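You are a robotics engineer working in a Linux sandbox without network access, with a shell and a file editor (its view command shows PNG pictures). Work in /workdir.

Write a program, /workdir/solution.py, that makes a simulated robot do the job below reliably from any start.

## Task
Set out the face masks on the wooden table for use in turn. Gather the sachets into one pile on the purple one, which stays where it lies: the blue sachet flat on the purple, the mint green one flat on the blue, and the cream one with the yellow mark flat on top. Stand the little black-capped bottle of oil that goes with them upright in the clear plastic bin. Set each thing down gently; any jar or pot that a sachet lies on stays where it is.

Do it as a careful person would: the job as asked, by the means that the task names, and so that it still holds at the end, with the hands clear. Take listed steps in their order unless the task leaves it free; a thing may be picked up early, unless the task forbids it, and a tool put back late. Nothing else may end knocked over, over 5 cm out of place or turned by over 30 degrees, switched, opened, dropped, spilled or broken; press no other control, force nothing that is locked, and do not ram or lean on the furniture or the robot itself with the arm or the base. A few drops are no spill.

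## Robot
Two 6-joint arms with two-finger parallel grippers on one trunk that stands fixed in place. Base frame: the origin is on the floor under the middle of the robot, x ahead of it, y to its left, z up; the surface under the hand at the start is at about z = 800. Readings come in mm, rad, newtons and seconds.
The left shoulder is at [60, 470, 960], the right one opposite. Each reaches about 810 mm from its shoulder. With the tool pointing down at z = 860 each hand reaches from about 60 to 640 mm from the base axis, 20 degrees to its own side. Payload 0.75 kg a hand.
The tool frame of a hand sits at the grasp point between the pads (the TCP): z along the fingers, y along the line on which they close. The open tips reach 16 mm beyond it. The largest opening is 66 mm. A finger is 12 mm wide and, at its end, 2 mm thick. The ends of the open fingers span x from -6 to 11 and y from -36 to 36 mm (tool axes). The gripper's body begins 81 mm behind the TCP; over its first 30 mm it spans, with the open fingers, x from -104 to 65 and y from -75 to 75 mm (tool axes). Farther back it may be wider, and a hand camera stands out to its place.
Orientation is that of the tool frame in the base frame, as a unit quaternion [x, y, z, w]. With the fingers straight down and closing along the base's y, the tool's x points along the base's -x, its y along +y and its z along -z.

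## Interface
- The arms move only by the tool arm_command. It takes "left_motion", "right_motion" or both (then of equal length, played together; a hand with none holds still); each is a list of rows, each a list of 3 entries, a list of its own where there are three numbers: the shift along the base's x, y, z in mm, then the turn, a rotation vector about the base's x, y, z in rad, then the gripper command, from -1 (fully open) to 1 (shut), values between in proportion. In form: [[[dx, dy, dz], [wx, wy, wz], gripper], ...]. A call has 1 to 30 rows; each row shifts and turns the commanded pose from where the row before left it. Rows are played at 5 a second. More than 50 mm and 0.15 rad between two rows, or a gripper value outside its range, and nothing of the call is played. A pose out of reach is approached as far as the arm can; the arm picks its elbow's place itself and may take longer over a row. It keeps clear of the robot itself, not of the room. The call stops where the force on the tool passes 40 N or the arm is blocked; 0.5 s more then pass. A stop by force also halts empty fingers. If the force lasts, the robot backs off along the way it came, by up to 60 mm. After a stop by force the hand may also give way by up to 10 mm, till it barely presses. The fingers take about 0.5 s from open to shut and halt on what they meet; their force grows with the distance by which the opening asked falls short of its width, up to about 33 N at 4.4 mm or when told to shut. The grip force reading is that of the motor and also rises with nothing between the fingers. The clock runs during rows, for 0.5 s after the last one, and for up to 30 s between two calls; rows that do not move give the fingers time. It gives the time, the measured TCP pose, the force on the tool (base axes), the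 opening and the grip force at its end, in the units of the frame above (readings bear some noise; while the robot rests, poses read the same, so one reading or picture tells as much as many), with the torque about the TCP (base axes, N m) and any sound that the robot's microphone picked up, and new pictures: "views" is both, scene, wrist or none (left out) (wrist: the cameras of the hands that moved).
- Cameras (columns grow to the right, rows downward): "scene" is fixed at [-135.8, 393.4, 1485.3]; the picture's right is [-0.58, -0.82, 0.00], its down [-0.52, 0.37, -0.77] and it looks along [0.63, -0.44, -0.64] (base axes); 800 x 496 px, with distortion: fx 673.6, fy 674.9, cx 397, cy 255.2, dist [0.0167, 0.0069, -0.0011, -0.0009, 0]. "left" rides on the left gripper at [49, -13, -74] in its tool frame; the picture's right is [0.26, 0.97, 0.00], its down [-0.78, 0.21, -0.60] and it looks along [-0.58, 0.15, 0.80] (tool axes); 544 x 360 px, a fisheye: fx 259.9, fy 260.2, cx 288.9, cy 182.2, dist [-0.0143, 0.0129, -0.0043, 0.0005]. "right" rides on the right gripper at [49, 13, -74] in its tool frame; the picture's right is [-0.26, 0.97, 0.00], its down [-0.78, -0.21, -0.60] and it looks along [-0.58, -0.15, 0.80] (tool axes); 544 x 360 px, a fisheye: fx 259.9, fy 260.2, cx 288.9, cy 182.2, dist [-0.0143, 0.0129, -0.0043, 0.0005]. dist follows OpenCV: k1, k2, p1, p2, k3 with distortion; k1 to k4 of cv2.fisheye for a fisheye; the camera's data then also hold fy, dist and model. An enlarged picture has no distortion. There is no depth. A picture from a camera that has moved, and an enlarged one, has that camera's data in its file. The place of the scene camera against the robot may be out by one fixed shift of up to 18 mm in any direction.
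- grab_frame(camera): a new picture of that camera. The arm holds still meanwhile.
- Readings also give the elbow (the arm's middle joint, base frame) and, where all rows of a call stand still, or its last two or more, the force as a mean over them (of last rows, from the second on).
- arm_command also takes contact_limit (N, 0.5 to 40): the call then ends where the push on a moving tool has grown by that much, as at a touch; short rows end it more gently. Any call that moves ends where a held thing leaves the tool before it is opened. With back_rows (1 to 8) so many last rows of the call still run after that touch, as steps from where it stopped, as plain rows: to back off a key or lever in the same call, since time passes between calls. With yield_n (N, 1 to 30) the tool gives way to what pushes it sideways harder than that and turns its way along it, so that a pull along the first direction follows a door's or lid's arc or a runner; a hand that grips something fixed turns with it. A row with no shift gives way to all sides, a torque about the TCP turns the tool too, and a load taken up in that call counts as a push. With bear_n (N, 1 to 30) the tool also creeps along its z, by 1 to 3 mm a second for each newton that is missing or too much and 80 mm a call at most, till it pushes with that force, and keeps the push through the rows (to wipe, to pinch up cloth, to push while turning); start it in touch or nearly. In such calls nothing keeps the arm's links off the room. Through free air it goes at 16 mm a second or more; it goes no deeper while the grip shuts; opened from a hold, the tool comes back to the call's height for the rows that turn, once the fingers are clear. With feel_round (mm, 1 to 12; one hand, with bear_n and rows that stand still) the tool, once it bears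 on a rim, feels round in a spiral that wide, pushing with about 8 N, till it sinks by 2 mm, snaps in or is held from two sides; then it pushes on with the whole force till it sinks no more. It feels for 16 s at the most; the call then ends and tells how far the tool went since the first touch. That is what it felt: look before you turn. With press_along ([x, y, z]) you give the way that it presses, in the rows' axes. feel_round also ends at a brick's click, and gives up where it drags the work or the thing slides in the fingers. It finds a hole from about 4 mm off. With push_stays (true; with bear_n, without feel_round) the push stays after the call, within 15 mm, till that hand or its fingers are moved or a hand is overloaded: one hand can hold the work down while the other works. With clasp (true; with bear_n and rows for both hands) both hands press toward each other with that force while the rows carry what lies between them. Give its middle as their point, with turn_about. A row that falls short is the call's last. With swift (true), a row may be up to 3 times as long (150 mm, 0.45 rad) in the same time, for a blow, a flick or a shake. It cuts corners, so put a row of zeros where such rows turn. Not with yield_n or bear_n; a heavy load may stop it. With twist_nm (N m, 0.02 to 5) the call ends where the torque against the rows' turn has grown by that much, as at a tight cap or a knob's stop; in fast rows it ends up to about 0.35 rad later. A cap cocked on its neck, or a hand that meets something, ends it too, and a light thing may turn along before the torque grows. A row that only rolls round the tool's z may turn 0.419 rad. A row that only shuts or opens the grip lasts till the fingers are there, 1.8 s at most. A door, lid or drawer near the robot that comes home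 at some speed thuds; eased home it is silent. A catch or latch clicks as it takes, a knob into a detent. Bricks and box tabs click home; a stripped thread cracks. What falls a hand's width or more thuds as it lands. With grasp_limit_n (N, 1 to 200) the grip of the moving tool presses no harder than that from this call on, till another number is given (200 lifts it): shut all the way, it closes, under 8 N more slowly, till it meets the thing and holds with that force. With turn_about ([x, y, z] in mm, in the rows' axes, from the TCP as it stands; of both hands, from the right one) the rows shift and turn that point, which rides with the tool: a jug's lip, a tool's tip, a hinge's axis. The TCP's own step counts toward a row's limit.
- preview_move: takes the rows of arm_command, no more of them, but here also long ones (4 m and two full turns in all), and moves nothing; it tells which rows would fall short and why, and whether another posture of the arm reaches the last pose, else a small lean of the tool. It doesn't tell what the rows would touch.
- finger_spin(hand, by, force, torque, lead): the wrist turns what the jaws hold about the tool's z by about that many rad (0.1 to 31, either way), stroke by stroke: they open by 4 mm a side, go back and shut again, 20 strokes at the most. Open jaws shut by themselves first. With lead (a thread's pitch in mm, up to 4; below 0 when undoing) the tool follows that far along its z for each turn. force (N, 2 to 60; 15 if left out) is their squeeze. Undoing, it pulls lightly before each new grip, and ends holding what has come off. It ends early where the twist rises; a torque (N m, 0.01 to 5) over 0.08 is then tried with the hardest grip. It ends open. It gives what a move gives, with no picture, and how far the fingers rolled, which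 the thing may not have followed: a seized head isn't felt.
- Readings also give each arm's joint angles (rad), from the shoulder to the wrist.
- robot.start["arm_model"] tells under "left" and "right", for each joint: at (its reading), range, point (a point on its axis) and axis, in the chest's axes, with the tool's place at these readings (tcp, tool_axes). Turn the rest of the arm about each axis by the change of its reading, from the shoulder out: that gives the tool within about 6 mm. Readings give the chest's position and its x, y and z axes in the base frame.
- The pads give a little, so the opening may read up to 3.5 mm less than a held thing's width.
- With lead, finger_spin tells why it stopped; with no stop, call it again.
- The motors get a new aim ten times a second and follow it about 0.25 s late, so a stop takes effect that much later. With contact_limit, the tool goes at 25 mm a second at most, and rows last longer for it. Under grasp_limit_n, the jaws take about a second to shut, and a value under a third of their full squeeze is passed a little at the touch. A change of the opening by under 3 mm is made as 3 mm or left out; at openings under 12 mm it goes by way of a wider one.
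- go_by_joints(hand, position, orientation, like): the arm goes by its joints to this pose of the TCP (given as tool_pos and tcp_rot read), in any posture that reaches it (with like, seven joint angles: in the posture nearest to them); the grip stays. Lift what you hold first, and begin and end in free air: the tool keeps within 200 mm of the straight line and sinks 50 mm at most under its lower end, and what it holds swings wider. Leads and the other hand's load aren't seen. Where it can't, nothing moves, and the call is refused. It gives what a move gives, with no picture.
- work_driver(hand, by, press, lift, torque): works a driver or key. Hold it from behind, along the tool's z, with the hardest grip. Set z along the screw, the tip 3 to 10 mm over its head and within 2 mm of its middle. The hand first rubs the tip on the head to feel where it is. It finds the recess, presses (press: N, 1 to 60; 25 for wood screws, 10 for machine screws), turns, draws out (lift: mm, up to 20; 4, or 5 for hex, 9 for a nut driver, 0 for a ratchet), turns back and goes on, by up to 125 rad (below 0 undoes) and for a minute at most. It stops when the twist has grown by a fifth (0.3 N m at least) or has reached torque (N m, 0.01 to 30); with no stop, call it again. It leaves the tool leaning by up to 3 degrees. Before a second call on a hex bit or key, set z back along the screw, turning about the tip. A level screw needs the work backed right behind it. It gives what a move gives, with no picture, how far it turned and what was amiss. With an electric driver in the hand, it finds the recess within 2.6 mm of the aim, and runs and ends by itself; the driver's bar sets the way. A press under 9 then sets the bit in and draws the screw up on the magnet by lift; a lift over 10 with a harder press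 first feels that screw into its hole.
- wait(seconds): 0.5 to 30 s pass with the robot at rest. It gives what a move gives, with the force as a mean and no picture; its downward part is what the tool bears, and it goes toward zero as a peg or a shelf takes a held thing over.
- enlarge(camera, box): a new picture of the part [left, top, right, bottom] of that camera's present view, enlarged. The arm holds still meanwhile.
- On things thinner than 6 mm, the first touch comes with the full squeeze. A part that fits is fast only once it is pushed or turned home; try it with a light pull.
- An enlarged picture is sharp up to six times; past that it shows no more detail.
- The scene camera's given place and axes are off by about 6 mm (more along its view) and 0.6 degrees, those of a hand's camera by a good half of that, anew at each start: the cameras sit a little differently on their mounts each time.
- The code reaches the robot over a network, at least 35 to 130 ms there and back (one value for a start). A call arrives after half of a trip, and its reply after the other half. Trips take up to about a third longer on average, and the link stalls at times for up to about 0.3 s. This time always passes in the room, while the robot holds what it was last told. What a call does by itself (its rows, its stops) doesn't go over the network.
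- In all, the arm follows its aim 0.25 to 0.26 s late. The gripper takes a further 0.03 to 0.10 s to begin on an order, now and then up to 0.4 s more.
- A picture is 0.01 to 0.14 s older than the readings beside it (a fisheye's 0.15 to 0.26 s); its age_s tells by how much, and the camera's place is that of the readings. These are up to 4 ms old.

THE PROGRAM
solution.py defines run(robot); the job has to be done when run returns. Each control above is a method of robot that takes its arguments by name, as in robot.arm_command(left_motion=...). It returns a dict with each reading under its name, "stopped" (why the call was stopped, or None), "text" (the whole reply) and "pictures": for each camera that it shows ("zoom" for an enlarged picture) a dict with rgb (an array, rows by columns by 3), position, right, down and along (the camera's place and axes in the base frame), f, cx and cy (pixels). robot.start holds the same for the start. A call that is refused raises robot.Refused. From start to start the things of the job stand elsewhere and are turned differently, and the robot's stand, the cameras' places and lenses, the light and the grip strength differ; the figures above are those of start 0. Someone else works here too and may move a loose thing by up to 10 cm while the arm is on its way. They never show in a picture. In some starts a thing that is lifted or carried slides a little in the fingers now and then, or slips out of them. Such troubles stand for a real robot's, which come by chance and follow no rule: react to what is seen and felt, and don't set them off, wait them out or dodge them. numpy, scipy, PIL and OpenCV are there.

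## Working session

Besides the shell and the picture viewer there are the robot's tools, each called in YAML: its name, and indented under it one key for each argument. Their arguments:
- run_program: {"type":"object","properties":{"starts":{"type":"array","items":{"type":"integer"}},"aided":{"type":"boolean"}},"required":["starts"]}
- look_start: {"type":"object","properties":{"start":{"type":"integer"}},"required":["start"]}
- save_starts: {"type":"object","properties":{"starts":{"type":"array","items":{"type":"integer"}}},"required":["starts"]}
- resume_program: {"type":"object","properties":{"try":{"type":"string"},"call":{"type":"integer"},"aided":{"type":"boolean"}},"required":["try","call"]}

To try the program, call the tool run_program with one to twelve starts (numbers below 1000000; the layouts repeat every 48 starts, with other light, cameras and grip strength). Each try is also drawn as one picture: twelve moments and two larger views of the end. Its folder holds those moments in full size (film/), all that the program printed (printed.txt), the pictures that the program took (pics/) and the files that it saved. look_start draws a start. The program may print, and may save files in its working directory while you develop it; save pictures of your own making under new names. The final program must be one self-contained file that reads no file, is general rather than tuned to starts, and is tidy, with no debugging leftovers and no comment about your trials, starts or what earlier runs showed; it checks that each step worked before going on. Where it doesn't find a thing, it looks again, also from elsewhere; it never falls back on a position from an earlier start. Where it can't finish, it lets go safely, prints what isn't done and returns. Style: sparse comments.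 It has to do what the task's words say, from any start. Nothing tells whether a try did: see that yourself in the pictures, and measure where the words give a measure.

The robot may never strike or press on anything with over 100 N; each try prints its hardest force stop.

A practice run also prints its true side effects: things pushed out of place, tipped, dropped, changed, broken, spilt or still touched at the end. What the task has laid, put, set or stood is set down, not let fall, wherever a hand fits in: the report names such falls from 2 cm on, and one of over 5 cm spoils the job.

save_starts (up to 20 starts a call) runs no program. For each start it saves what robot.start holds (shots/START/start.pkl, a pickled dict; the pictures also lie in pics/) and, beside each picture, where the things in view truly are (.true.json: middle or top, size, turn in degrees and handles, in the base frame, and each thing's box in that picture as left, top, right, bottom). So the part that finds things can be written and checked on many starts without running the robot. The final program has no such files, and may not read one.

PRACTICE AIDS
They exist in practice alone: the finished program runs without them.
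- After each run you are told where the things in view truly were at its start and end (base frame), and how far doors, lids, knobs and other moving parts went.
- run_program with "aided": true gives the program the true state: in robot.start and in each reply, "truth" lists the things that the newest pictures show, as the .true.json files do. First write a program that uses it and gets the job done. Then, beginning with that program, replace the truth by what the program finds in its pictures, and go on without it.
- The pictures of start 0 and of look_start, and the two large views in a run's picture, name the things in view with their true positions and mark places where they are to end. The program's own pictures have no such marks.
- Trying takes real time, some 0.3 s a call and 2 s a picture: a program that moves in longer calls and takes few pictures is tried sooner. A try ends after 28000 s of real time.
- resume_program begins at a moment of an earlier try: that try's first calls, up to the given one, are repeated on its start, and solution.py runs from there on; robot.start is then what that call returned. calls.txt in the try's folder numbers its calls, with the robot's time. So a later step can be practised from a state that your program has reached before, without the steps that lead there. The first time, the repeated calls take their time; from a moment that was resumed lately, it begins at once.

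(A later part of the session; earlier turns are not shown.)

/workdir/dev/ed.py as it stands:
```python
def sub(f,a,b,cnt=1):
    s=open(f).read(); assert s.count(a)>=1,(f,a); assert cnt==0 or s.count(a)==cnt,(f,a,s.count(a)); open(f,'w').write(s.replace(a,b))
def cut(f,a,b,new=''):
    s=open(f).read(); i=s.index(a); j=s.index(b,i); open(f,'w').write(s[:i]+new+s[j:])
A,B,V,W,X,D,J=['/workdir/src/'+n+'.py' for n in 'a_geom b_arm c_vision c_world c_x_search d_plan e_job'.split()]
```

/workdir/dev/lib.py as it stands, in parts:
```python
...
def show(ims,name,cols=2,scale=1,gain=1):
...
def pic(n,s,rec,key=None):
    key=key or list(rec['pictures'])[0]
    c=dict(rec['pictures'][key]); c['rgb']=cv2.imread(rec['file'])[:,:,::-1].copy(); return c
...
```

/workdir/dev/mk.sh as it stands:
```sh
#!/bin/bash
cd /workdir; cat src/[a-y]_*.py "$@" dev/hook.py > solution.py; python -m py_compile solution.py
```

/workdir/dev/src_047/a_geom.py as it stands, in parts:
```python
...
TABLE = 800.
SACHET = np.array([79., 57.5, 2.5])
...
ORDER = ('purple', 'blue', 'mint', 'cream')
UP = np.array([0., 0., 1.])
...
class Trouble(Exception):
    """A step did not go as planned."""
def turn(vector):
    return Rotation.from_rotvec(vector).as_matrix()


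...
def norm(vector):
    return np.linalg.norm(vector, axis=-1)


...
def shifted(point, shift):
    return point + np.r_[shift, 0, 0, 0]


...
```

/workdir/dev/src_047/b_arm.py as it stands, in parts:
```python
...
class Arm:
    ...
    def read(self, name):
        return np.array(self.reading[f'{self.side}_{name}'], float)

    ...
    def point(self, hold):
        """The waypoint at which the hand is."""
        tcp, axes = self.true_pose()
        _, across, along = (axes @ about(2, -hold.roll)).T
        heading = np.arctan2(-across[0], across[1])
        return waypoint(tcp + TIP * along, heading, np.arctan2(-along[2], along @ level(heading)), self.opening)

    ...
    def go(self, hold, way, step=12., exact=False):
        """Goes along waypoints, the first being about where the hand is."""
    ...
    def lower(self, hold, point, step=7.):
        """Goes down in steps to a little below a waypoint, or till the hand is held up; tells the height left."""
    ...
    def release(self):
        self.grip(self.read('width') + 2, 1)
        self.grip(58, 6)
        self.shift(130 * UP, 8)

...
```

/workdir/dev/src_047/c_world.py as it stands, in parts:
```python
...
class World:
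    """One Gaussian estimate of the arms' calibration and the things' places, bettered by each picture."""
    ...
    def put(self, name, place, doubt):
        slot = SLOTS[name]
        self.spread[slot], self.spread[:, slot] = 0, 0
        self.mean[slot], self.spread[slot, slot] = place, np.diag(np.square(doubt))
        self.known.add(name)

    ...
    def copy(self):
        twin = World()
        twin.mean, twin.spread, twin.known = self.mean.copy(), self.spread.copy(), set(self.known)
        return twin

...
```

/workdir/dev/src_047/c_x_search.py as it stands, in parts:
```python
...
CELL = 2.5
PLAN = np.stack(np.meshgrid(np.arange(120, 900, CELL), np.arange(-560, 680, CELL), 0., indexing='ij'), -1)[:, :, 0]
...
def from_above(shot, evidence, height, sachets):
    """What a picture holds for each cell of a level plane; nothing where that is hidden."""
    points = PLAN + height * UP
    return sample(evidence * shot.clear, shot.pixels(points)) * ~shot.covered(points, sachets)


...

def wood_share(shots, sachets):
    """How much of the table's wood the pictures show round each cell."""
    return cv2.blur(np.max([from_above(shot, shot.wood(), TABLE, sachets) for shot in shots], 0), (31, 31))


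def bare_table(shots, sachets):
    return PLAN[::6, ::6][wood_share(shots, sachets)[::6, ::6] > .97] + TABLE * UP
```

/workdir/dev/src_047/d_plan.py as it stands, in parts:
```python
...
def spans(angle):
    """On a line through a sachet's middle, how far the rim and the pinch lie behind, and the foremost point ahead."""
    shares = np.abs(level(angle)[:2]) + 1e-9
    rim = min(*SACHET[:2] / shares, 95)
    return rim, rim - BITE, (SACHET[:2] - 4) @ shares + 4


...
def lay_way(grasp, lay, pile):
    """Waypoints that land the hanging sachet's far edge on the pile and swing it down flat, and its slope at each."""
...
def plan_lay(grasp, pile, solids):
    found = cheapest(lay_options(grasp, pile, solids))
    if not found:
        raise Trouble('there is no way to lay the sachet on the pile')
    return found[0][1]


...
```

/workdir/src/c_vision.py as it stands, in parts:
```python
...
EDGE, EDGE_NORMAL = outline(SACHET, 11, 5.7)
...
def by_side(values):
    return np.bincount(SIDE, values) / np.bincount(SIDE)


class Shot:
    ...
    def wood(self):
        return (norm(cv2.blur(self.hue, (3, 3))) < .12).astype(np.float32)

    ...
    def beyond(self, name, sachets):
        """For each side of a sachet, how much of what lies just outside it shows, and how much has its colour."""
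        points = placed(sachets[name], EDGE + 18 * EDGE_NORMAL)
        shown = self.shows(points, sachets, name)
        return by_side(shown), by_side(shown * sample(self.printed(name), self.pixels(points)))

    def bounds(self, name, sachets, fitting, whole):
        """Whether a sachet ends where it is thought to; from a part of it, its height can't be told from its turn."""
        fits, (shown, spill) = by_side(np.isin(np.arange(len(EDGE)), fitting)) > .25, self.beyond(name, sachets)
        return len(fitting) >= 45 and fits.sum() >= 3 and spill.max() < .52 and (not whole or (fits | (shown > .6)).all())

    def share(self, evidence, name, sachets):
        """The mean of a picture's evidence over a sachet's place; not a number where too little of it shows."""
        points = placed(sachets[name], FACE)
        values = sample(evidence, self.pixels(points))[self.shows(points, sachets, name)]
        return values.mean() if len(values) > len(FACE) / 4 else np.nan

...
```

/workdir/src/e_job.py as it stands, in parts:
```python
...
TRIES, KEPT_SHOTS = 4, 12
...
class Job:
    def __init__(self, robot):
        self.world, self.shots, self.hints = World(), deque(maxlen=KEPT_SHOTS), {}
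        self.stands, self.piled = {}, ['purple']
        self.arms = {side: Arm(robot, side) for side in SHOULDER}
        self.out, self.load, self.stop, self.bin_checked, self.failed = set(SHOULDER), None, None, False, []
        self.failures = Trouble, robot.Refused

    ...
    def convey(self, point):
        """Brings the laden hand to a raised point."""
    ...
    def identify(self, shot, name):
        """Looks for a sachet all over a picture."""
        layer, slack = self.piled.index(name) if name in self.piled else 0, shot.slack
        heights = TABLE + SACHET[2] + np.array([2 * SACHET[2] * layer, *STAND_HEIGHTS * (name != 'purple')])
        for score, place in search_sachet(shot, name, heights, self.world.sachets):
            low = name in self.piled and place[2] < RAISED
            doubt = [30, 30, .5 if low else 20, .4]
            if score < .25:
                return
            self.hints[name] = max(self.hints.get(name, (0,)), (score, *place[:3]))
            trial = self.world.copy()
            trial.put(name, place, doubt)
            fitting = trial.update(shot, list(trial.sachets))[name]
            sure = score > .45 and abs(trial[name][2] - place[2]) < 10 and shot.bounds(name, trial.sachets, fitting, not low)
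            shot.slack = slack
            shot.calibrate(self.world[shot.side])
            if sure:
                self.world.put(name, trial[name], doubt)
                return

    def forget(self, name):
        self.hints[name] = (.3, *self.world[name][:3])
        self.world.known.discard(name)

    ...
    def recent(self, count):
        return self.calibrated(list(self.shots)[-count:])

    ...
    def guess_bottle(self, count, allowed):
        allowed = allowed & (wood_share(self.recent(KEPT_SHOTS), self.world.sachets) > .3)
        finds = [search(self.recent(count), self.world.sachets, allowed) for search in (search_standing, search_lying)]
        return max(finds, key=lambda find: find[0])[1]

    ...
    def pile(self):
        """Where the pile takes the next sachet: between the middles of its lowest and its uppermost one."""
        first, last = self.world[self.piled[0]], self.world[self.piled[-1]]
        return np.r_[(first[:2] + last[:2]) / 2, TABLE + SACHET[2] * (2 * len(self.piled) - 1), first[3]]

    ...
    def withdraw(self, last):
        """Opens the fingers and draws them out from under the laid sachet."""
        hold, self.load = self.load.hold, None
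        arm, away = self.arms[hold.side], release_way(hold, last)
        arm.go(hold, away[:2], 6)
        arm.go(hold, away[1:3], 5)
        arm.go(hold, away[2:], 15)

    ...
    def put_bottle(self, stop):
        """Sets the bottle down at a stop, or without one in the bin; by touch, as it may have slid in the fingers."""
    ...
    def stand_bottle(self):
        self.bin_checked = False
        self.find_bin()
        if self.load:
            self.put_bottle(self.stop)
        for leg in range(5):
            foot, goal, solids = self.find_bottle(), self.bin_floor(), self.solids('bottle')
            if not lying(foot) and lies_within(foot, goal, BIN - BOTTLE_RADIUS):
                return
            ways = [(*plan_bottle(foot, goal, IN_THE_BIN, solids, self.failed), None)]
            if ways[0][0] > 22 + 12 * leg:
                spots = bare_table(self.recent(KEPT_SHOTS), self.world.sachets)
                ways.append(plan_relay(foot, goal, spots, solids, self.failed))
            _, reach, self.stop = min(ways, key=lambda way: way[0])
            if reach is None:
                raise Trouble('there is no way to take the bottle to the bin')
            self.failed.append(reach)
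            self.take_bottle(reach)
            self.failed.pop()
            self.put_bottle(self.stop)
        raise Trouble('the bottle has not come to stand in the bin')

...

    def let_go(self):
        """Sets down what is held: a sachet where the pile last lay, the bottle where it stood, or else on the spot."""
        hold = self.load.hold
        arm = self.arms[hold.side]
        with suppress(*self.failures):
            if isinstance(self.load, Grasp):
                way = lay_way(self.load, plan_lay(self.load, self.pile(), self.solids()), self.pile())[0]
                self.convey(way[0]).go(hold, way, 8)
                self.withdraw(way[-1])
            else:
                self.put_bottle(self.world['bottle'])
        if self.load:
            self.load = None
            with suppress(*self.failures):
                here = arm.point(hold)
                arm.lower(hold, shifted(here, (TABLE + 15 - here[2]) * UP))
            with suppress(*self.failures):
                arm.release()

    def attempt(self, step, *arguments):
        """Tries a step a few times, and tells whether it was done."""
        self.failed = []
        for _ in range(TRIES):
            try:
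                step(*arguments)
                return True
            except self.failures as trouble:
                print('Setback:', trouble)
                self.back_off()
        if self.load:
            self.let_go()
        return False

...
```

View /workdir/view/a.png

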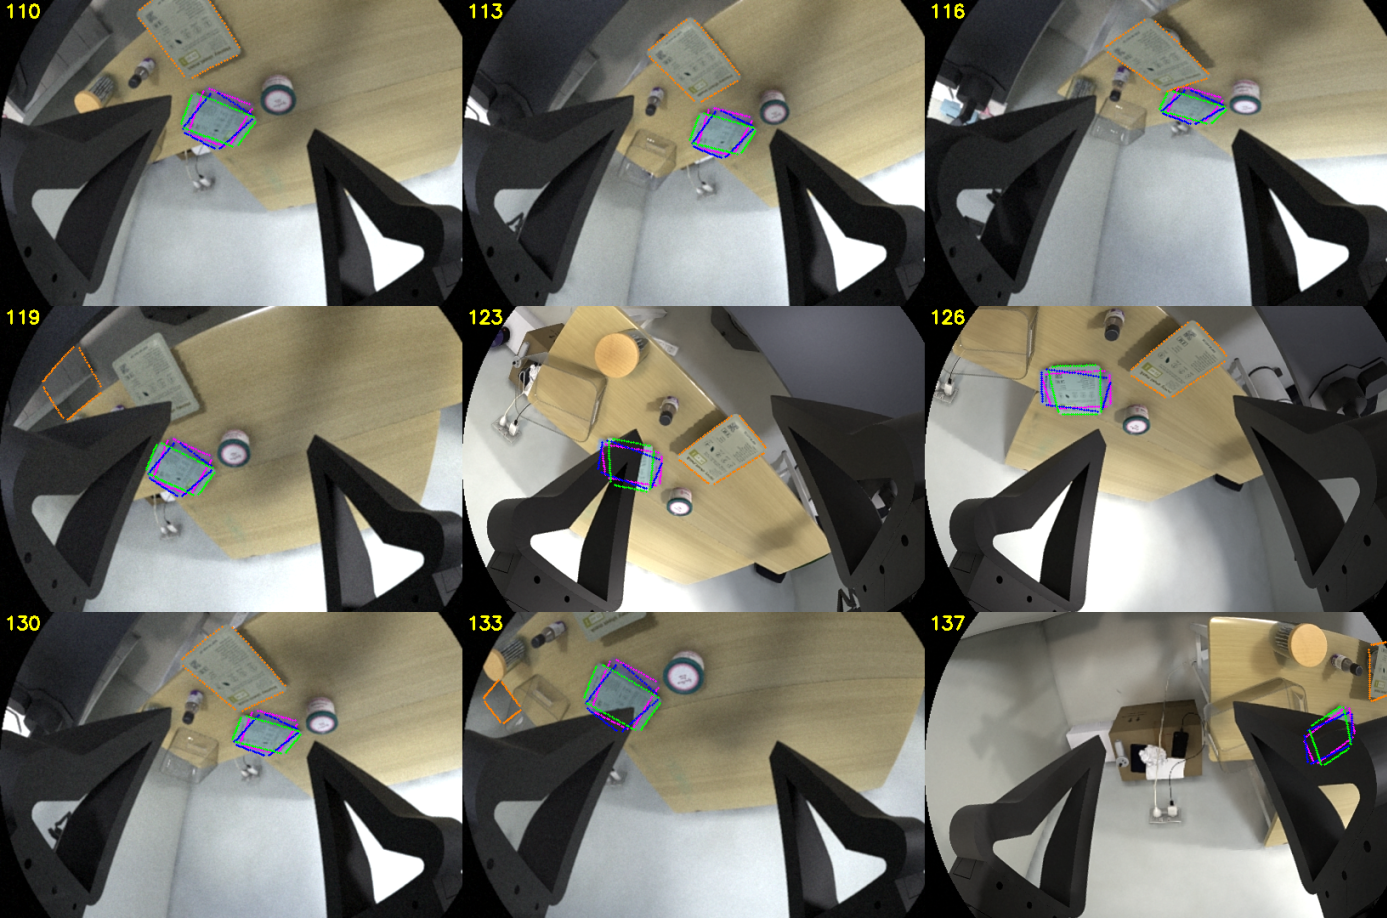

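```bash
cd /workdir; export OMP_NUM_THREADS=1 OPENBLAS_NUM_THREADS=1; python - <<'E'
exec(open('dev/ed.py').read())
cut(V,"    def bounds(self","    def share(",'''    def bounds(self, name, sachets, sides, whole):
        """Whether a sachet ends where it is thought to; from a part of it, its height can't be told from its turn."""
        shown, spill = self.beyond(name, sachets)
        return spill.max() < .52 and (not whole or (sides | (shown > .6)).all())

''')
cut(J,"            sure = score > .45","            shot.slack = slack",'''            found, sides, sure = trial[name], by_side(np.isin(np.arange(len(EDGE)), fitting)) > .25, False
            if score > .45 and abs(found[2] - place[2]) < 10 and len(fitting) >= 45 and sides.sum() >= 3:
                again = any(norm((eye - shot.eye)[:2]) > 100 and norm((old - found)[:3]) < 10 for eye, old in self.sightings[name])
                sure = again or shot.bounds(name, trial.sachets, sides, not low)
                self.sightings[name].append((shot.eye, found))
''')
sub(J,"self.world.put(name, trial[name], doubt)","self.world.put(name, found, doubt)")
sub(J,"        self.hints[name] = (.3, *self.world[name][:3])\n","        self.hints[name], self.sightings[name] = (.3, *self.world[name][:3]), []\n")
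sub(J,"        self.world, self.shots, self.hints = World(), deque(maxlen=KEPT_SHOTS), {}\n","        self.world, self.shots = World(), deque(maxlen=KEPT_SHOTS)\n        self.hints, self.sightings = {}, {name: [] for name in ORDER}\n")
cut(J,"    def let_go(self):","    def attempt(",'''    def lay_aside(self):
        """Lays the held sachet where the pile last lay, or else on the bare table."""
        grasp, solids = self.load, self.solids()
        here, spots = self.arms[grasp.hold.side].point(grasp.hold), bare_table(self.recent(KEPT_SHOTS), self.world.sachets, 150)
        spots = spots[np.argsort(norm(spots - here[:3]))[:160:8]]
        for place in [self.pile(), *(np.r_[spot + SACHET[2] * UP, 0] for spot in spots)]:
            with suppress(Trouble):
                way = lay_way(grasp, plan_lay(grasp, place, solids), place)[0]
                self.convey(way[0]).go(grasp.hold, way, 8)
                return self.withdraw(way[-1])

    def let_go(self):
        """Sets down what is held at a safe place, or else on the spot."""
        load, hold = self.load, self.load.hold
        arm = self.arms[hold.side]
        with suppress(*self.failures):
            if isinstance(load, Grasp):
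                self.lay_aside()
            else:
                self.put_bottle(self.world['bottle'])
        if self.load:
            self.load = None
            with suppress(*self.failures):
                here, height = arm.point(hold), sum(spans(load.angle)[1:]) if isinstance(load, Grasp) else 15
                arm.lower(hold, shifted(here, (TABLE + height - here[2]) * UP))
            with suppress(*self.failures):
                arm.release()

''')
cut(X,"def wood_share(","\n\ndef bare_table",'''def wood_share(shots, sachets, width=78):
    """How much of the table's wood the pictures show in a square round each cell."""
    return cv2.blur(np.max([from_above(shot, shot.wood(), TABLE, sachets) for shot in shots], 0), (int(width / CELL),) * 2)
''')
sub(X,'''def bare_table(shots, sachets):
    return PLAN[::6, ::6][wood_share(shots, sachets)[::6, ::6] > .97] + TABLE * UP''','''def bare_table(shots, sachets, width):
    return PLAN[::6, ::6][wood_share(shots, sachets, width)[::6, ::6] > .97] + TABLE * UP''')
sub(X,"sachets, width=78):","sachets, width):")
sub(J,"wood_share(self.recent(KEPT_SHOTS), self.world.sachets) > .3","wood_share(self.recent(KEPT_SHOTS), self.world.sachets, 78) > .3")
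sub(J,"spots = bare_table(self.recent(KEPT_SHOTS), self.world.sachets)\n","spots = bare_table(self.recent(KEPT_SHOTS), self.world.sachets, 78)\n")
E
cat > dev/giveup.py <<'E'


def _giveup():
    def lay(self,name,l,least): raise Trouble('test')
    Job.lay=lay
    Job.pile_=Job.pile
    _aside=Job.lay_aside
    def aside(self):
        self.pile=lambda: np.array([2000.,0,802,0]); t=_time.process_time(); _aside(self); print('aside',self.load is None,round(_time.process_time()-t,1),end=' '); del self.pile
    Job.lay_aside=aside
    Job.stand_bottle=lambda self: None
_giveup()
E
cat dev/tsurvey.py | head -40; dev/mk.sh dev/giveup.py
```

```text
exec(open('/workdir/dev/lib.py').read())
from multiprocessing import Pool
def one(d):
    n,s=int(d[:3]),int(d.split('start')[1]); T=truth(s); first={}; fills=[]
    try:
      for job,sh,r in replay(n,s):
        for k in job.world.sachets: first.setdefault(k,len(job.shots))
        W=job.world.sachets
        fills+=[f for a,f in (sh.fill(k,W) for k in W) if a>.3]
        if len(job.shots)==5: break
    except Exception as e: return d+repr(e)
    E={k:(W[k]-T[k])[:3] for k in W}; m=np.median(list(E.values()),0)
    return '%s %s err %d minfill %.2f'%(d,''.join(str(first.get(k,'-')) for k in ORDER),max(norm(e-m) for e in E.values()),min(fills))
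if __name__=='__main__':
    D=[d for d in sorted(os.listdir('/workdir/runs')) if int(d[:3])>=int(sys.argv[1]) and os.path.exists('/workdir/runs/'+d+'/log.pkl')]
    with Pool(2) as p:
        for o in p.imap(one,D): print(o,flush=True)
```

run_program:
  starts: [0,41,23]
  aided: true

```text
start 0: the program ran to its end; ended at 112 s after 45 calls; force stops 0; side effects: none; picture: runs/049_start0/film.png
truly, at the start (base frame, mm): oil dropper bottle middle [400.0, 64.0, 840.0], turned -90.0 degrees; face mask sachet middle [370.0, -76.0, 897.0], turned -90.0 degrees; face mask sachet middle [520.0, 162.0, 802.0], turned 96.0 degrees; face mask sachet middle [580.0, 274.0, 855.0], turned -90.0 degrees; face mask sachet middle [380.0, 204.0, 855.0], turned -90.0 degrees; cotton bud pot middle [370.0, -76.0, 847.0], turned -90.0 degrees; lid middle [400.0, 64.0, 874.0], turned -90.0 degrees; clear organiser bin middle [521.0, -115.0, 837.0], turned -176.0 degrees; clay mask jar middle [380.0, 204.0, 825.0], turned -90.0 degrees
truly, at the end (base frame, mm): oil dropper bottle middle [400.0, 64.0, 840.0], turned -90.0 degrees; clear organiser bin top [521.0, -115.0, 803.0], turned -176.0 degrees; face mask sachet middle [345.0, -198.0, 803.0]; face mask sachet middle [520.0, 162.0, 802.0], turned 96.0 degrees; face mask sachet middle [580.0, 274.0, 855.0], turned -90.0 degrees; face mask sachet middle [380.0, 204.0, 855.0], turned -90.0 degrees
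Setback: test
Setback: test
Setback: test
Setback: test
aside True 5.8 Not done: the blue sachet is not on the pile; the mint sachet is not on the pile; the cream sachet is not on the pile
M205

start 41: the program ran to its end; ended at 128 s after 51 calls; force stops 0; side effects: none; picture: runs/049_start41/film.png
truly, at the start (base frame, mm): oil dropper bottle middle [383.0, -60.0, 840.0], turned -90.0 degrees; clear organiser bin top [526.0, -259.0, 803.0], turned -158.0 degrees; face mask sachet middle [353.0, -200.0, 897.0], turned -90.0 degrees; face mask sachet middle [586.0, -9.0, 802.0], turned -142.0 degrees; face mask sachet middle [563.0, 150.0, 855.0], turned -90.0 degrees; face mask sachet middle [363.0, 80.0, 855.0], turned -90.0 degrees; clay mask jar middle [363.0, 80.0, 825.0], turned -90.0 degrees; lid middle [383.0, -60.0, 874.0], turned -90.0 degrees; cotton bud pot middle [353.0, -200.0, 847.0], turned -90.0 degrees; face cream jar middle [563.0, 150.0, 825.0], turned -90.0 degrees; clear organiser bin middle [526.0, -259.0, 837.0], turned -158.0 degrees
truly, at the end (base frame, mm): oil dropper bottle middle [383.0, -60.0, 840.0], turned -90.0 degrees; clear organiser bin top [526.0, -259.0, 803.0], turned -158.0 degrees; face mask sachet middle [470.0, -83.0, 803.0]; face mask sachet middle [589.0, -8.0, 802.0], turned -144.0 degrees; face mask sachet middle [563.0, 150.0, 855.0], turned -90.0 degrees; face mask sachet middle [363.0, 80.0, 855.0], turned -90.0 degrees; cotton bud pot middle [353.0, -198.0, 847.0], turned -90.0 degrees; dial middle [0.0, -770.0, 868.0], turned to 0.0 degrees (shut 0.0, open 355.0)
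truly, parts that move: dial turns from 0 (shut) to 355 (open) degrees: 0 at the start, 0 to 0 on the way, 0 at the end
Setback: test
Setback: test
Setback: test
Setback: test
aside True 19.8 Not done: the blue sachet is not on the pile; the mint sachet is not on the pile; the cream sachet is not on the pile
M215

start 23: the program ran to its end; ended at 108 s after 49 calls; force stops 0; side effects: none; picture: runs/049_start23/film.png
truly, at the start (base frame, mm): oil dropper bottle middle [348.0, -10.0, 840.0], turned -90.0 degrees; clear organiser bin top [519.0, -202.0, 803.0], turned 160.0 degrees; face mask sachet middle [318.0, -150.0, 897.0], turned -90.0 degrees; face mask sachet middle [577.0, 31.0, 802.0], turned -48.0 degrees; face mask sachet middle [528.0, 200.0, 855.0], turned -90.0 degrees; face mask sachet middle [328.0, 130.0, 855.0], turned -90.0 degrees; lid middle [348.0, -10.0, 874.0], turned -90.0 degrees; cotton bud pot middle [318.0, -150.0, 847.0], turned -90.0 degrees; clay mask jar middle [328.0, 130.0, 825.0], turned -90.0 degrees; clear organiser bin middle [519.0, -202.0, 837.0], turned 160.0 degrees; face cream jar middle [528.0, 200.0, 825.0], turned -90.0 degrees
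truly, at the end (base frame, mm): oil dropper bottle middle [348.0, -10.0, 840.0], turned -90.0 degrees; clear organiser bin top [519.0, -202.0, 803.0], turned 160.0 degrees; face mask sachet middle [401.0, -92.0, 809.0]; face mask sachet middle [577.0, 31.0, 802.0], turned -48.0 degrees; face mask sachet middle [528.0, 200.0, 855.0], turned -90.0 degrees; face mask sachet middle [328.0, 130.0, 855.0], turned -90.0 degrees
Setback: test
Setback: test
Setback: test
Setback: test
aside True 8.1 Not done: the blue sachet is not on the pile; the mint sachet is not on the pile; the cream sachet is not on the pile
M215
```

```bash
cd /workdir; dev/mk.sh dev/spy.py
```

```text
(no output)
```

run_program:
  starts: [336,337,338,339,340,341,342,343,344,345,346,377]

```text
start 336: the program ran to its end; ended at 315 s after 172 calls; force stops 0; side effects: none; picture: runs/050_start336/film.png
truly, at the start (base frame, mm): oil dropper bottle middle [400.0, 64.0, 840.0], turned -90.0 degrees; clear organiser bin top [521.0, -115.0, 803.0], turned -176.0 degrees; face mask sachet middle [370.0, -76.0, 897.0], turned -90.0 degrees; face mask sachet middle [520.0, 162.0, 802.0], turned 95.0 degrees; face mask sachet middle [580.0, 274.0, 855.0], turned -90.0 degrees; face mask sachet middle [380.0, 204.0, 855.0], turned -90.0 degrees; clay mask jar middle [380.0, 204.0, 825.0], turned -90.0 degrees; lid middle [400.0, 64.0, 874.0], turned -90.0 degrees; cotton bud pot middle [370.0, -76.0, 847.0], turned -90.0 degrees; clear organiser bin middle [521.0, -115.0, 837.0], turned -176.0 degrees
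truly, at the end (base frame, mm): oil dropper bottle middle [522.0, -116.0, 843.0], turned -140.0 degrees; clear organiser bin top [520.0, -116.0, 803.0], turned -176.0 degrees; face mask sachet middle [536.0, 155.0, 807.0]; face mask sachet middle [520.0, 162.0, 802.0], turned 95.0 degrees; face mask sachet middle [543.0, 167.0, 811.0]; face mask sachet middle [531.0, 168.0, 815.0]; lid middle [380.0, 204.0, 848.0], turned -90.0 degrees
views 5
bl ld f0 p20 w2.1/2 Tnan >+46 p67/68 s45 o20 (0 4 t3) 
mi lu f114 p20 w2.1/2 w2.1/0 >-64 p38/68 s0 o20 (0 -5 t2) 
cr lu f102 p20 w1.2/1 w1.5/1 >-73 p38/68 s0 (-7 1 t6) 
bottle r p72 w30.9 w30.9 dz-1 Done: the sachets are piled and the bottle stands in the bin.
M240

start 337: the program ran to its end; ended at 318 s after 181 calls; force stops 0; side effects: face mask sachet was let fall 2 cm into its place; picture: runs/050_start337/film.png
truly, at the start (base frame, mm): oil dropper bottle middle [400.0, 49.0, 840.0], turned -90.0 degrees; clear organiser bin top [535.0, -164.0, 803.0], turned 178.0 degrees; face mask sachet middle [370.0, -91.0, 897.0], turned -90.0 degrees; face mask sachet middle [559.0, 69.0, 802.0], turned -168.0 degrees; face mask sachet middle [580.0, 259.0, 855.0], turned -90.0 degrees; face mask sachet middle [380.0, 189.0, 855.0], turned -90.0 degrees; cotton bud pot middle [370.0, -91.0, 847.0], turned -90.0 degrees; lid middle [400.0, 49.0, 874.0], turned -90.0 degrees; clay mask jar middle [380.0, 189.0, 825.0], turned -90.0 degrees; clear organiser bin middle [535.0, -164.0, 837.0], turned 178.0 degrees
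truly, at the end (base frame, mm): oil dropper bottle middle [533.0, -162.0, 843.0], turned -143.0 degrees; clear organiser bin top [535.0, -164.0, 803.0], turned 178.0 degrees; face mask sachet middle [538.0, 69.0, 807.0]; face mask sachet middle [559.0, 69.0, 802.0], turned -168.0 degrees; face mask sachet middle [539.0, 94.0, 810.0]; face mask sachet middle [552.0, 83.0, 814.0]; lid middle [380.0, 187.0, 848.0], turned -90.0 degrees
views 5
bl ru f90 p20 w1.5/0 w1.5/2 >+26 p47/48 s45 (-17 7 t9) 
mi lu f90 p20 w1.3/0 w2.1/3 >-70 p57/58 s0 (-27 -2 t0) 
cr lu f90 p20 w1.5/2 w0.9/1 >-69 p38/39 s0 (0 2 t2) 
bottle r p72 w31.0 w31.0 dz1 Done: the sachets are piled and the bottle stands in the bin.
M243

start 338: the program ran to its end; ended at 305 s after 176 calls; force stops 0; side effects: none; picture: runs/050_start338/film.png
truly, at the start (base frame, mm): oil dropper bottle middle [400.0, 64.0, 840.0], turned -90.0 degrees; clear organiser bin top [530.0, -126.0, 803.0], turned 0.0 degrees; face mask sachet middle [370.0, -76.0, 897.0], turned -90.0 degrees; face mask sachet middle [552.0, 138.0, 802.0], turned 91.0 degrees; face mask sachet middle [580.0, 274.0, 855.0], turned -90.0 degrees; face mask sachet middle [380.0, 204.0, 855.0], turned -90.0 degrees; cotton bud pot middle [370.0, -76.0, 847.0], turned -90.0 degrees; lid middle [400.0, 64.0, 874.0], turned -90.0 degrees; clear organiser bin middle [530.0, -126.0, 837.0], turned 0.0 degrees; clay mask jar middle [380.0, 204.0, 825.0], turned -90.0 degrees
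truly, at the end (base frame, mm): oil dropper bottle middle [530.0, -123.0, 843.0], turned -141.0 degrees; clear organiser bin top [530.0, -126.0, 803.0], turned 0.0 degrees; face mask sachet middle [562.0, 141.0, 807.0]; face mask sachet middle [552.0, 138.0, 802.0], turned 91.0 degrees; face mask sachet middle [554.0, 141.0, 811.0]; face mask sachet middle [552.0, 150.0, 815.0]; lid middle [380.0, 204.0, 848.0], turned -90.0 degrees
views 5
bl ld f0 p20 w1.6/0 Tnan >+6 p57/58 s0 (5 9 t5) 
mi lu f114 p20 w1.4/1 w1.6/1 >-63 p57/58 s0 (1 -1 t8) 
cr lu f102 p20 w2.1/2 w2.1/2 >-63 p38/39 s0 (-11 3 t7) 
bottle r p72 w30.8 w30.8 dz-3 Done: the sachets are piled and the bottle stands in the bin.
M246

start 339: the program ran to its end; ended at 328 s after 177 calls; force stops 0; side effects: none; picture: runs/050_start339/film.png
truly, at the start (base frame, mm): oil dropper bottle middle [350.0, 66.0, 840.0], turned -90.0 degrees; clear organiser bin top [451.0, -131.0, 803.0], turned 4.0 degrees; face mask sachet middle [320.0, -74.0, 897.0], turned -90.0 degrees; face mask sachet middle [555.0, 116.0, 802.0], turned -172.0 degrees; face mask sachet middle [530.0, 276.0, 855.0], turned -90.0 degrees; face mask sachet middle [330.0, 206.0, 855.0], turned -90.0 degrees; cotton bud pot middle [320.0, -74.0, 847.0], turned -90.0 degrees; lid middle [350.0, 66.0, 874.0], turned -90.0 degrees; clay mask jar middle [330.0, 206.0, 825.0], turned -90.0 degrees; clear organiser bin middle [451.0, -131.0, 837.0], turned 4.0 degrees
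truly, at the end (base frame, mm): oil dropper bottle middle [453.0, -129.0, 843.0], turned -141.0 degrees; clear organiser bin top [451.0, -131.0, 803.0], turned 4.0 degrees; face mask sachet middle [561.0, 114.0, 807.0]; face mask sachet middle [555.0, 116.0, 802.0], turned -172.0 degrees; face mask sachet middle [566.0, 113.0, 811.0]; face mask sachet middle [570.0, 111.0, 815.0]; lid middle [330.0, 205.0, 848.0], turned -90.0 degrees; lid middle [530.0, 274.0, 848.0], turned -90.0 degrees; clay mask jar middle [330.0, 205.0, 825.0], turned -90.0 degrees
views 6
bl ld f0 p20 w1.9/0 Tnan >+25 p47/48 s0 (-2 -2 t0) 
mi lu f90 p20 w1.9/0 w1.4/1 >+5 p57/58 s0 o12 (-7 -1 t-1) 
cr lu f90 p20 w1.9/0 w1.6/0 >-5 p57/58 s0 (7 -3 t0) 
bottle r p72 w31.1 w31.1 dz0 Done: the sachets are piled and the bottle stands in the bin.
M247

start 340: the program ran to its end; ended at 317 s after 179 calls; force stops 0; side effects: none; picture: runs/050_start340/film.png
truly, at the start (base frame, mm): oil dropper bottle middle [450.0, 66.0, 840.0], turned -90.0 degrees; face mask sachet middle [420.0, -74.0, 897.0], turned -90.0 degrees; face mask sachet middle [615.0, 119.0, 802.0], turned 141.0 degrees; face mask sachet middle [630.0, 276.0, 855.0], turned -90.0 degrees; face mask sachet middle [430.0, 206.0, 855.0], turned -90.0 degrees; clay mask jar middle [430.0, 206.0, 825.0], turned -90.0 degrees; cotton bud pot middle [420.0, -74.0, 847.0], turned -90.0 degrees; lid middle [450.0, 66.0, 874.0], turned -90.0 degrees; face cream jar middle [630.0, 276.0, 825.0], turned -90.0 degrees; clear organiser bin middle [564.0, -148.0, 837.0], turned -175.0 degrees
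truly, at the end (base frame, mm): oil dropper bottle middle [563.0, -148.0, 843.0], turned -126.0 degrees; clear organiser bin top [564.0, -148.0, 803.0], turned -175.0 degrees; face mask sachet middle [633.0, 87.0, 806.0]; face mask sachet middle [615.0, 119.0, 802.0], turned 141.0 degrees; face mask sachet middle [625.0, 102.0, 811.0]; face mask sachet middle [618.0, 106.0, 815.0]; dial middle [0.0, -770.0, 868.0], turned to 0.0 degrees (shut 0.0, open 355.0); lid middle [430.0, 203.0, 848.0], turned -90.0 degrees
truly, parts that move: dial turns from 0 (shut) to 355 (open) degrees: 0 at the start, 0 to 0 on the way, 0 at the end
views 5
bl lu f102 p20 w1.9/2 w1.3/1 >-2 p47/48 s0 o20 (6 -17 t-6) 
mi lu f90 p24 w1.9/2 w1.9/0 >-63 p47/48 s0 (3 1 t-3) 
cr lu f90 p20 w1.3/0 w1.3/0 >-52 p38/39 s0 (1 -5 t-3) 
bottle r p60 w19.5 w19.5 dz42 Done: the sachets are piled and the bottle stands in the bin.
M244

start 341: the program ran to its end; ended at 340 s after 178 calls; force stops 0; side effects: none; picture: runs/050_start341/film.png
truly, at the start (base frame, mm): oil dropper bottle middle [348.0, -10.0, 840.0], turned -90.0 degrees; clear organiser bin top [512.0, -211.0, 803.0], turned 71.0 degrees; face mask sachet middle [318.0, -150.0, 897.0], turned -90.0 degrees; face mask sachet middle [532.0, 44.0, 802.0], turned 176.0 degrees; face mask sachet middle [528.0, 200.0, 855.0], turned -90.0 degrees; face mask sachet middle [328.0, 130.0, 855.0], turned -90.0 degrees; lid middle [348.0, -10.0, 874.0], turned -90.0 degrees; clay mask jar middle [328.0, 130.0, 825.0], turned -90.0 degrees; cotton bud pot middle [318.0, -150.0, 847.0], turned -90.0 degrees; clear organiser bin middle [512.0, -211.0, 837.0], turned 71.0 degrees
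truly, at the end (base frame, mm): oil dropper bottle middle [513.0, -205.0, 843.0], turned -88.0 degrees; clear organiser bin top [512.0, -211.0, 803.0], turned 71.0 degrees; face mask sachet middle [534.0, 51.0, 807.0]; face mask sachet middle [532.0, 44.0, 802.0], turned 176.0 degrees; face mask sachet middle [536.0, 43.0, 811.0]; face mask sachet middle [537.0, 36.0, 815.0]; dial middle [-50.0, -720.0, 868.0], turned to 0.0 degrees (shut 0.0, open 355.0)
truly, parts that move: dial turns from 0 (shut) to 355 (open) degrees: 0 at the start, 0 to 0 on the way, 0 at the end
views 6
bl ru f90 p20 w1.1/1 w1.4/1 >+37 p47/48 s0 (2 6 t2) 
mi lu f90 p20 w2.2/0 w1.8/0 >-12 p57/58 s0 (4 -2 t6) 
cr lu f90 p20 w1.4/0 w1.8/0 >-12 p57/58 s0 (2 -6 t-10) 
bottle r p85 w31.0 w31.0 dz-4 Done: the sachets are piled and the bottle stands in the bin.
M245

start 342: the program ran to its end; ended at 326 s after 187 calls; force stops 0; side effects: none; picture: runs/050_start342/film.png
truly, at the start (base frame, mm): oil dropper bottle middle [400.0, 124.0, 840.0], turned -90.0 degrees; clear organiser bin top [517.0, -167.0, 803.0], turned 3.0 degrees; face mask sachet middle [370.0, -16.0, 897.0], turned -90.0 degrees; face mask sachet middle [535.0, 188.0, 802.0], turned 83.0 degrees; face mask sachet middle [580.0, 334.0, 855.0], turned -90.0 degrees; face mask sachet middle [380.0, 264.0, 855.0], turned -90.0 degrees; cotton bud pot middle [370.0, -16.0, 847.0], turned -90.0 degrees; lid middle [400.0, 124.0, 874.0], turned -90.0 degrees; clay mask jar middle [380.0, 264.0, 825.0], turned -90.0 degrees; clear organiser bin middle [517.0, -167.0, 837.0], turned 3.0 degrees
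truly, at the end (base frame, mm): oil dropper bottle middle [519.0, -134.0, 843.0], turned -57.0 degrees; clear organiser bin top [516.0, -168.0, 803.0], turned 3.0 degrees; face mask sachet middle [546.0, 167.0, 807.0]; face mask sachet middle [535.0, 188.0, 802.0], turned 83.0 degrees; face mask sachet middle [542.0, 177.0, 811.0]; face mask sachet middle [536.0, 186.0, 815.0]; lid middle [380.0, 264.0, 848.0], turned -90.0 degrees; clay mask jar middle [380.0, 264.0, 825.0], turned -90.0 degrees; lid middle [580.0, 334.0, 848.0], turned -90.0 degrees
views 5
bl ld f0 p20 w1.9/1 >+39 p57/58 s0 o12 (2 -8 t-4) 
mi lu f90 p20 w2.2/0 w1.9/1 >-101 p57/68 s0 (-1 0 t-5) 
cr lu f90 p20 w1.4/1 w1.7/0 >-71 p38/68 s0 (-6 -1 t0) 
bottle r p50 w31.0 w31.0 dz-1 Done: the sachets are piled and the bottle stands in the bin.
M247

start 343: the program ran to its end; ended at 342 s after 185 calls; force stops 0; side effects: none; picture: runs/050_start343/film.png
truly, at the start (base frame, mm): oil dropper bottle middle [284.0, -60.0, 840.0], turned -90.0 degrees; clear organiser bin top [432.0, -244.0, 803.0], turned -65.0 degrees; face mask sachet middle [254.0, -200.0, 897.0], turned -90.0 degrees; face mask sachet middle [414.0, -50.0, 802.0], turned 0.0 degrees; face mask sachet middle [464.0, 150.0, 855.0], turned -90.0 degrees; face mask sachet middle [264.0, 80.0, 855.0], turned -90.0 degrees; lid middle [284.0, -60.0, 874.0], turned -90.0 degrees; clay mask jar middle [264.0, 80.0, 825.0], turned -90.0 degrees; cotton bud pot middle [254.0, -200.0, 847.0], turned -90.0 degrees; clear organiser bin middle [432.0, -244.0, 837.0], turned -65.0 degrees; face cream jar middle [464.0, 150.0, 825.0], turned -90.0 degrees
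truly, at the end (base frame, mm): oil dropper bottle middle [437.0, -239.0, 843.0], turned -60.0 degrees; clear organiser bin top [432.0, -244.0, 803.0], turned -65.0 degrees; face mask sachet middle [414.0, -48.0, 807.0]; face mask sachet middle [414.0, -50.0, 802.0], turned 0.0 degrees; face mask sachet middle [425.0, -50.0, 811.0]; face mask sachet middle [413.0, -40.0, 815.0]; lid middle [437.0, -239.0, 877.0], turned -60.0 degrees; cotton bud pot middle [254.0, -200.0, 847.0], turned -90.0 degrees; clear organiser bin middle [432.0, -244.0, 837.0], turned -65.0 degrees
views 8
bl ru f102 p20 w1.4/0 w1.8/1 >+29 p67/68 s0 (1 4 t12) 
mi lu f90 p20 w1.8/1 w2.2/1 >-85 p57/58 s0 (0 7 t5) 
cr lu f90 p20 w2.2/1 w2.2/1 >-25 p57/58 s0 (-10 5 t-2) 
bottle r p85 w31.0 w31.0 dz-4 Done: the sachets are piled and the bottle stands in the bin.
M247

start 344: the program ran to its end; ended at 252 s after 130 calls; force stops 0; side effects: none; picture: runs/050_start344/film.png
truly, at the start (base frame, mm): oil dropper bottle middle [400.0, 119.0, 840.0], turned -90.0 degrees; clear organiser bin top [524.0, -116.0, 803.0], turned -4.0 degrees; face mask sachet middle [370.0, -21.0, 897.0], turned -90.0 degrees; face mask sachet middle [595.0, 160.0, 802.0], turned -164.0 degrees; face mask sachet middle [580.0, 329.0, 855.0], turned -90.0 degrees; face mask sachet middle [380.0, 259.0, 855.0], turned -90.0 degrees; cotton bud pot middle [370.0, -21.0, 847.0], turned -90.0 degrees; lid middle [400.0, 119.0, 874.0], turned -90.0 degrees; clear organiser bin middle [524.0, -116.0, 837.0], turned -4.0 degrees; clay mask jar middle [380.0, 259.0, 825.0], turned -90.0 degrees; face cream jar middle [580.0, 329.0, 825.0], turned -90.0 degrees
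truly, at the end (base frame, mm): oil dropper bottle middle [532.0, -82.0, 843.0], turned -56.0 degrees; clear organiser bin top [524.0, -116.0, 803.0], turned -4.0 degrees; face mask sachet middle [606.0, 155.0, 807.0]; face mask sachet middle [595.0, 160.0, 802.0], turned -164.0 degrees; face mask sachet middle [580.0, 329.0, 855.0], turned -90.0 degrees; face mask sachet middle [380.0, 259.0, 855.0], turned -90.0 degrees; clay mask jar middle [380.0, 259.0, 825.0], turned -90.0 degrees; dial middle [-50.0, -720.0, 868.0], turned to 0.0 degrees (shut 0.0, open 355.0)
truly, parts that move: dial turns from 0 (shut) to 355 (open) degrees: 0 at the start, 0 to 0 on the way, 0 at the end
views 5
bl lu f102 p20 w1.3/1 w2.1/0 >+0 p57/58 s0 (11 -5 t5) 
mi lu f90 p20 Setback: a picture shows no table
@58 
mi lu f102 p20 Setback: a picture shows no table
@61 
mi lu f90 p20 Setback: a picture shows no table
@64 
mi lu f114 p20 Setback: a picture shows no table
@67 
bottle r p50 w30.9 w30.4 dz1 Not done: the mint sachet is not on the pile; the cream sachet is not on the pile
M244

start 345: the program ran to its end; ended at 318 s after 178 calls; force stops 0; side effects: none; picture: runs/050_start345/film.png
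truly, at the start (base frame, mm): oil dropper bottle middle [400.0, 56.0, 840.0], turned -90.0 degrees; clear organiser bin top [530.0, -134.0, 803.0], turned 0.0 degrees; face mask sachet middle [370.0, -84.0, 897.0], turned -90.0 degrees; face mask sachet middle [527.0, 90.0, 802.0], turned 118.0 degrees; face mask sachet middle [580.0, 266.0, 855.0], turned -90.0 degrees; face mask sachet middle [380.0, 196.0, 855.0], turned -90.0 degrees; lid middle [400.0, 56.0, 874.0], turned -90.0 degrees; clay mask jar middle [380.0, 196.0, 825.0], turned -90.0 degrees; cotton bud pot middle [370.0, -84.0, 847.0], turned -90.0 degrees; face cream jar middle [580.0, 266.0, 825.0], turned -90.0 degrees; clear organiser bin middle [530.0, -134.0, 837.0], turned 0.0 degrees
truly, at the end (base frame, mm): oil dropper bottle middle [531.0, -129.0, 843.0], turned -127.0 degrees; clear organiser bin top [530.0, -134.0, 803.0], turned 0.0 degrees; face mask sachet middle [523.0, 76.0, 807.0]; face mask sachet middle [527.0, 90.0, 802.0], turned 118.0 degrees; face mask sachet middle [519.0, 96.0, 811.0]; face mask sachet middle [522.0, 102.0, 815.0]; lid middle [380.0, 195.0, 848.0], turned -90.0 degrees; dial middle [-50.0, -720.0, 868.0], turned to 0.0 degrees (shut 0.0, open 355.0)
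truly, parts that move: dial turns from 0 (shut) to 355 (open) degrees: 0 at the start, 0 to 0 on the way, 0 at the end
views 5
bl ru f90 p20 w1.9/1 w2.6/0 >+40 p47/48 s20 o12 (-18 4 t6) 
mi lu f90 p20 w1.3/0 w1.9/2 >-80 p47/48 s0 (-15 -5 t-6) 
cr lu f90 p20 w1.9/1 w1.9/1 >-69 p38/39 s0 (-11 1 t8) 
bottle r p72 w30.4 w30.4 dz-3 Done: the sachets are piled and the bottle stands in the bin.
M245

start 346: the program ran to its end; ended at 385 s after 219 calls; force stops 0; side effects: none; picture: runs/050_start346/film.png
truly, at the start (base frame, mm): oil dropper bottle middle [450.0, 149.0, 840.0], turned -90.0 degrees; clear organiser bin top [581.0, -108.0, 803.0], turned -8.0 degrees; face mask sachet middle [420.0, 9.0, 897.0], turned -90.0 degrees; face mask sachet middle [610.0, 174.0, 802.0], turned -140.0 degrees; face mask sachet middle [630.0, 359.0, 855.0], turned -90.0 degrees; face mask sachet middle [430.0, 289.0, 855.0], turned -90.0 degrees; cotton bud pot middle [420.0, 9.0, 847.0], turned -90.0 degrees; clay mask jar middle [430.0, 289.0, 825.0], turned -90.0 degrees; lid middle [450.0, 149.0, 874.0], turned -90.0 degrees; clear organiser bin middle [581.0, -108.0, 837.0], turned -8.0 degrees
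truly, at the end (base frame, mm): oil dropper bottle middle [576.0, -132.0, 843.0], turned -69.0 degrees; clear organiser bin top [581.0, -108.0, 803.0], turned -8.0 degrees; face mask sachet middle [640.0, 162.0, 806.0]; face mask sachet middle [610.0, 174.0, 802.0], turned -140.0 degrees; face mask sachet middle [622.0, 176.0, 810.0]; face mask sachet middle [613.0, 171.0, 814.0]; lid middle [430.0, 287.0, 848.0], turned -90.0 degrees; clay mask jar middle [430.0, 287.0, 825.0], turned -90.0 degrees; dial middle [0.0, -720.0, 868.0], turned to 0.0 degrees (shut 0.0, open 355.0); kitchen timer middle [0.0, -720.0, 837.0], turned -170.0 degrees
truly, parts that move: dial turns from 0 (shut) to 355 (open) degrees: 0 at the start, 0 to 0 on the way, 0 at the end
views 5
bl lu f102 p20 w1.8/0 w1.9/1 >-8 p57/58 s0 o12 (15 -6 t8) 
mi lu f102 p20 w2.0/2 w2.0/0 >-68 p38/39 s0 (-10 1 t11) 
cr lu f90 p20 w1.8/1 w1.6/1 >-68 p38/39 s0 (0 -4 t-1) 
bottle l p60 w30.2 w30.2 dz1 
bottle r p72 w30.0 w30.0 dz1 Done: the sachets are piled and the bottle stands in the bin.
M245

start 377: the program ran to its end; ended at 325 s after 180 calls; force stops 0; side effects: none; picture: runs/050_start377/film.png
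truly, at the start (base frame, mm): oil dropper bottle middle [383.0, -60.0, 840.0], turned -90.0 degrees; clear organiser bin top [526.0, -259.0, 803.0], turned -158.0 degrees; face mask sachet middle [353.0, -200.0, 897.0], turned -90.0 degrees; face mask sachet middle [586.0, -9.0, 802.0], turned -142.0 degrees; face mask sachet middle [563.0, 150.0, 855.0], turned -90.0 degrees; face mask sachet middle [363.0, 80.0, 855.0], turned -90.0 degrees; lid middle [383.0, -60.0, 874.0], turned -90.0 degrees; cotton bud pot middle [353.0, -200.0, 847.0], turned -90.0 degrees; clay mask jar middle [363.0, 80.0, 825.0], turned -90.0 degrees; clear organiser bin middle [526.0, -259.0, 837.0], turned -158.0 degrees
truly, at the end (base frame, mm): oil dropper bottle middle [531.0, -263.0, 843.0], turned -116.0 degrees; clear organiser bin top [527.0, -266.0, 803.0], turned -158.0 degrees; face mask sachet middle [582.0, -38.0, 806.0]; face mask sachet middle [586.0, -9.0, 802.0], turned -142.0 degrees; face mask sachet middle [576.0, -25.0, 810.0]; face mask sachet middle [576.0, -17.0, 814.0]; lid middle [531.0, -263.0, 877.0], turned -116.0 degrees; cotton bud pot middle [353.0, -199.0, 847.0], turned -90.0 degrees; dial middle [0.0, -770.0, 868.0], turned to 0.0 degrees (shut 0.0, open 355.0)
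truly, parts that move: dial turns from 0 (shut) to 355 (open) degrees: 0 at the start, 0 to 0 on the way, 0 at the end
views 6
bl ru f90 p20 w1.5/1 w1.6/1 >+30 p47/48 s0 (-25 -3 t0) 
mi lu f90 p20 w1.9/0 w1.9/0 >-53 p47/48 s20 (0 -4 t2) 
cr lu f90 p20 w1.6/1 w1.8/0 T0.22 >-53 p47/48 s20 (-4 -4 t-3) 
bottle r p85 w30.6 w30.4 dz-1 Done: the sachets are piled and the bottle stands in the bin.
M244
```

```bash
cd /workdir; export OMP_NUM_THREADS=1 OPENBLAS_NUM_THREADS=1; python - <<'E'
exec(open('/workdir/dev/lib.py').read())
L=load(50,344); ims=[]
for r in L:
    if r.get('file') and r['n']<70:
        c=pic(50,344,r); rgb=cv2.GaussianBlur(c['rgb'].astype(np.float32),(0,0),.7)+1
        hue=np.log(rgb[...,::2]/rgb[...,1:2]); sm=cv2.blur(hue,(5,5))
        a=(sm[...,0]-sm[...,1]>.25)&(rgb[...,1]>25); wood=a&(sm[...,0]<.22)
        print(r['n'],list(r['pictures']),'%.3f %.3f'%(a.mean(),wood.mean()),np.median(sm[a],0) if a.any() else '')
        if r['n'] in (6,26,52,55,58,61,64,67,49): ims.append(cv2.putText(c['rgb'].copy(),str(r['n']),(5,20),0,.7,(255,255,0),2))
show(ims,'a',cols=3,scale=.85)
E
```

```text
6 ['left'] 0.027 0.027 [ 0.02 -0.24]
9 ['left'] 0.046 0.046 [ 0.03 -0.25]
12 ['left'] 0.042 0.042 [ 0.03 -0.25]
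16 ['right'] 0.227 0.226 [ 0.05 -0.3 ]
19 ['right'] 0.205 0.205 [ 0.06 -0.3 ]
23 ['left'] 0.023 0.023 [ 0.03 -0.27]
26 ['left'] 0.007 0.007 [ 0.02 -0.24]
29 ['left'] 0.009 0.009 [ 0.02 -0.23]
41 ['left'] 0.110 0.110 [ 0.04 -0.28]
44 ['left'] 0.048 0.048 [ 0.02 -0.25]
47 ['left'] 0.041 0.041 [ 0.02 -0.24]
55 ['left'] 0.082 0.082 [ 0.03 -0.25]
58 ['left'] 0.002 0.002 [ 0.01 -0.25]
61 ['left'] 0.001 0.001 [ 0.01 -0.25]
64 ['left'] 0.002 0.002 [ 0.01 -0.24]
67 ['left'] 0.002 0.002 [ 0.01 -0.25]
```

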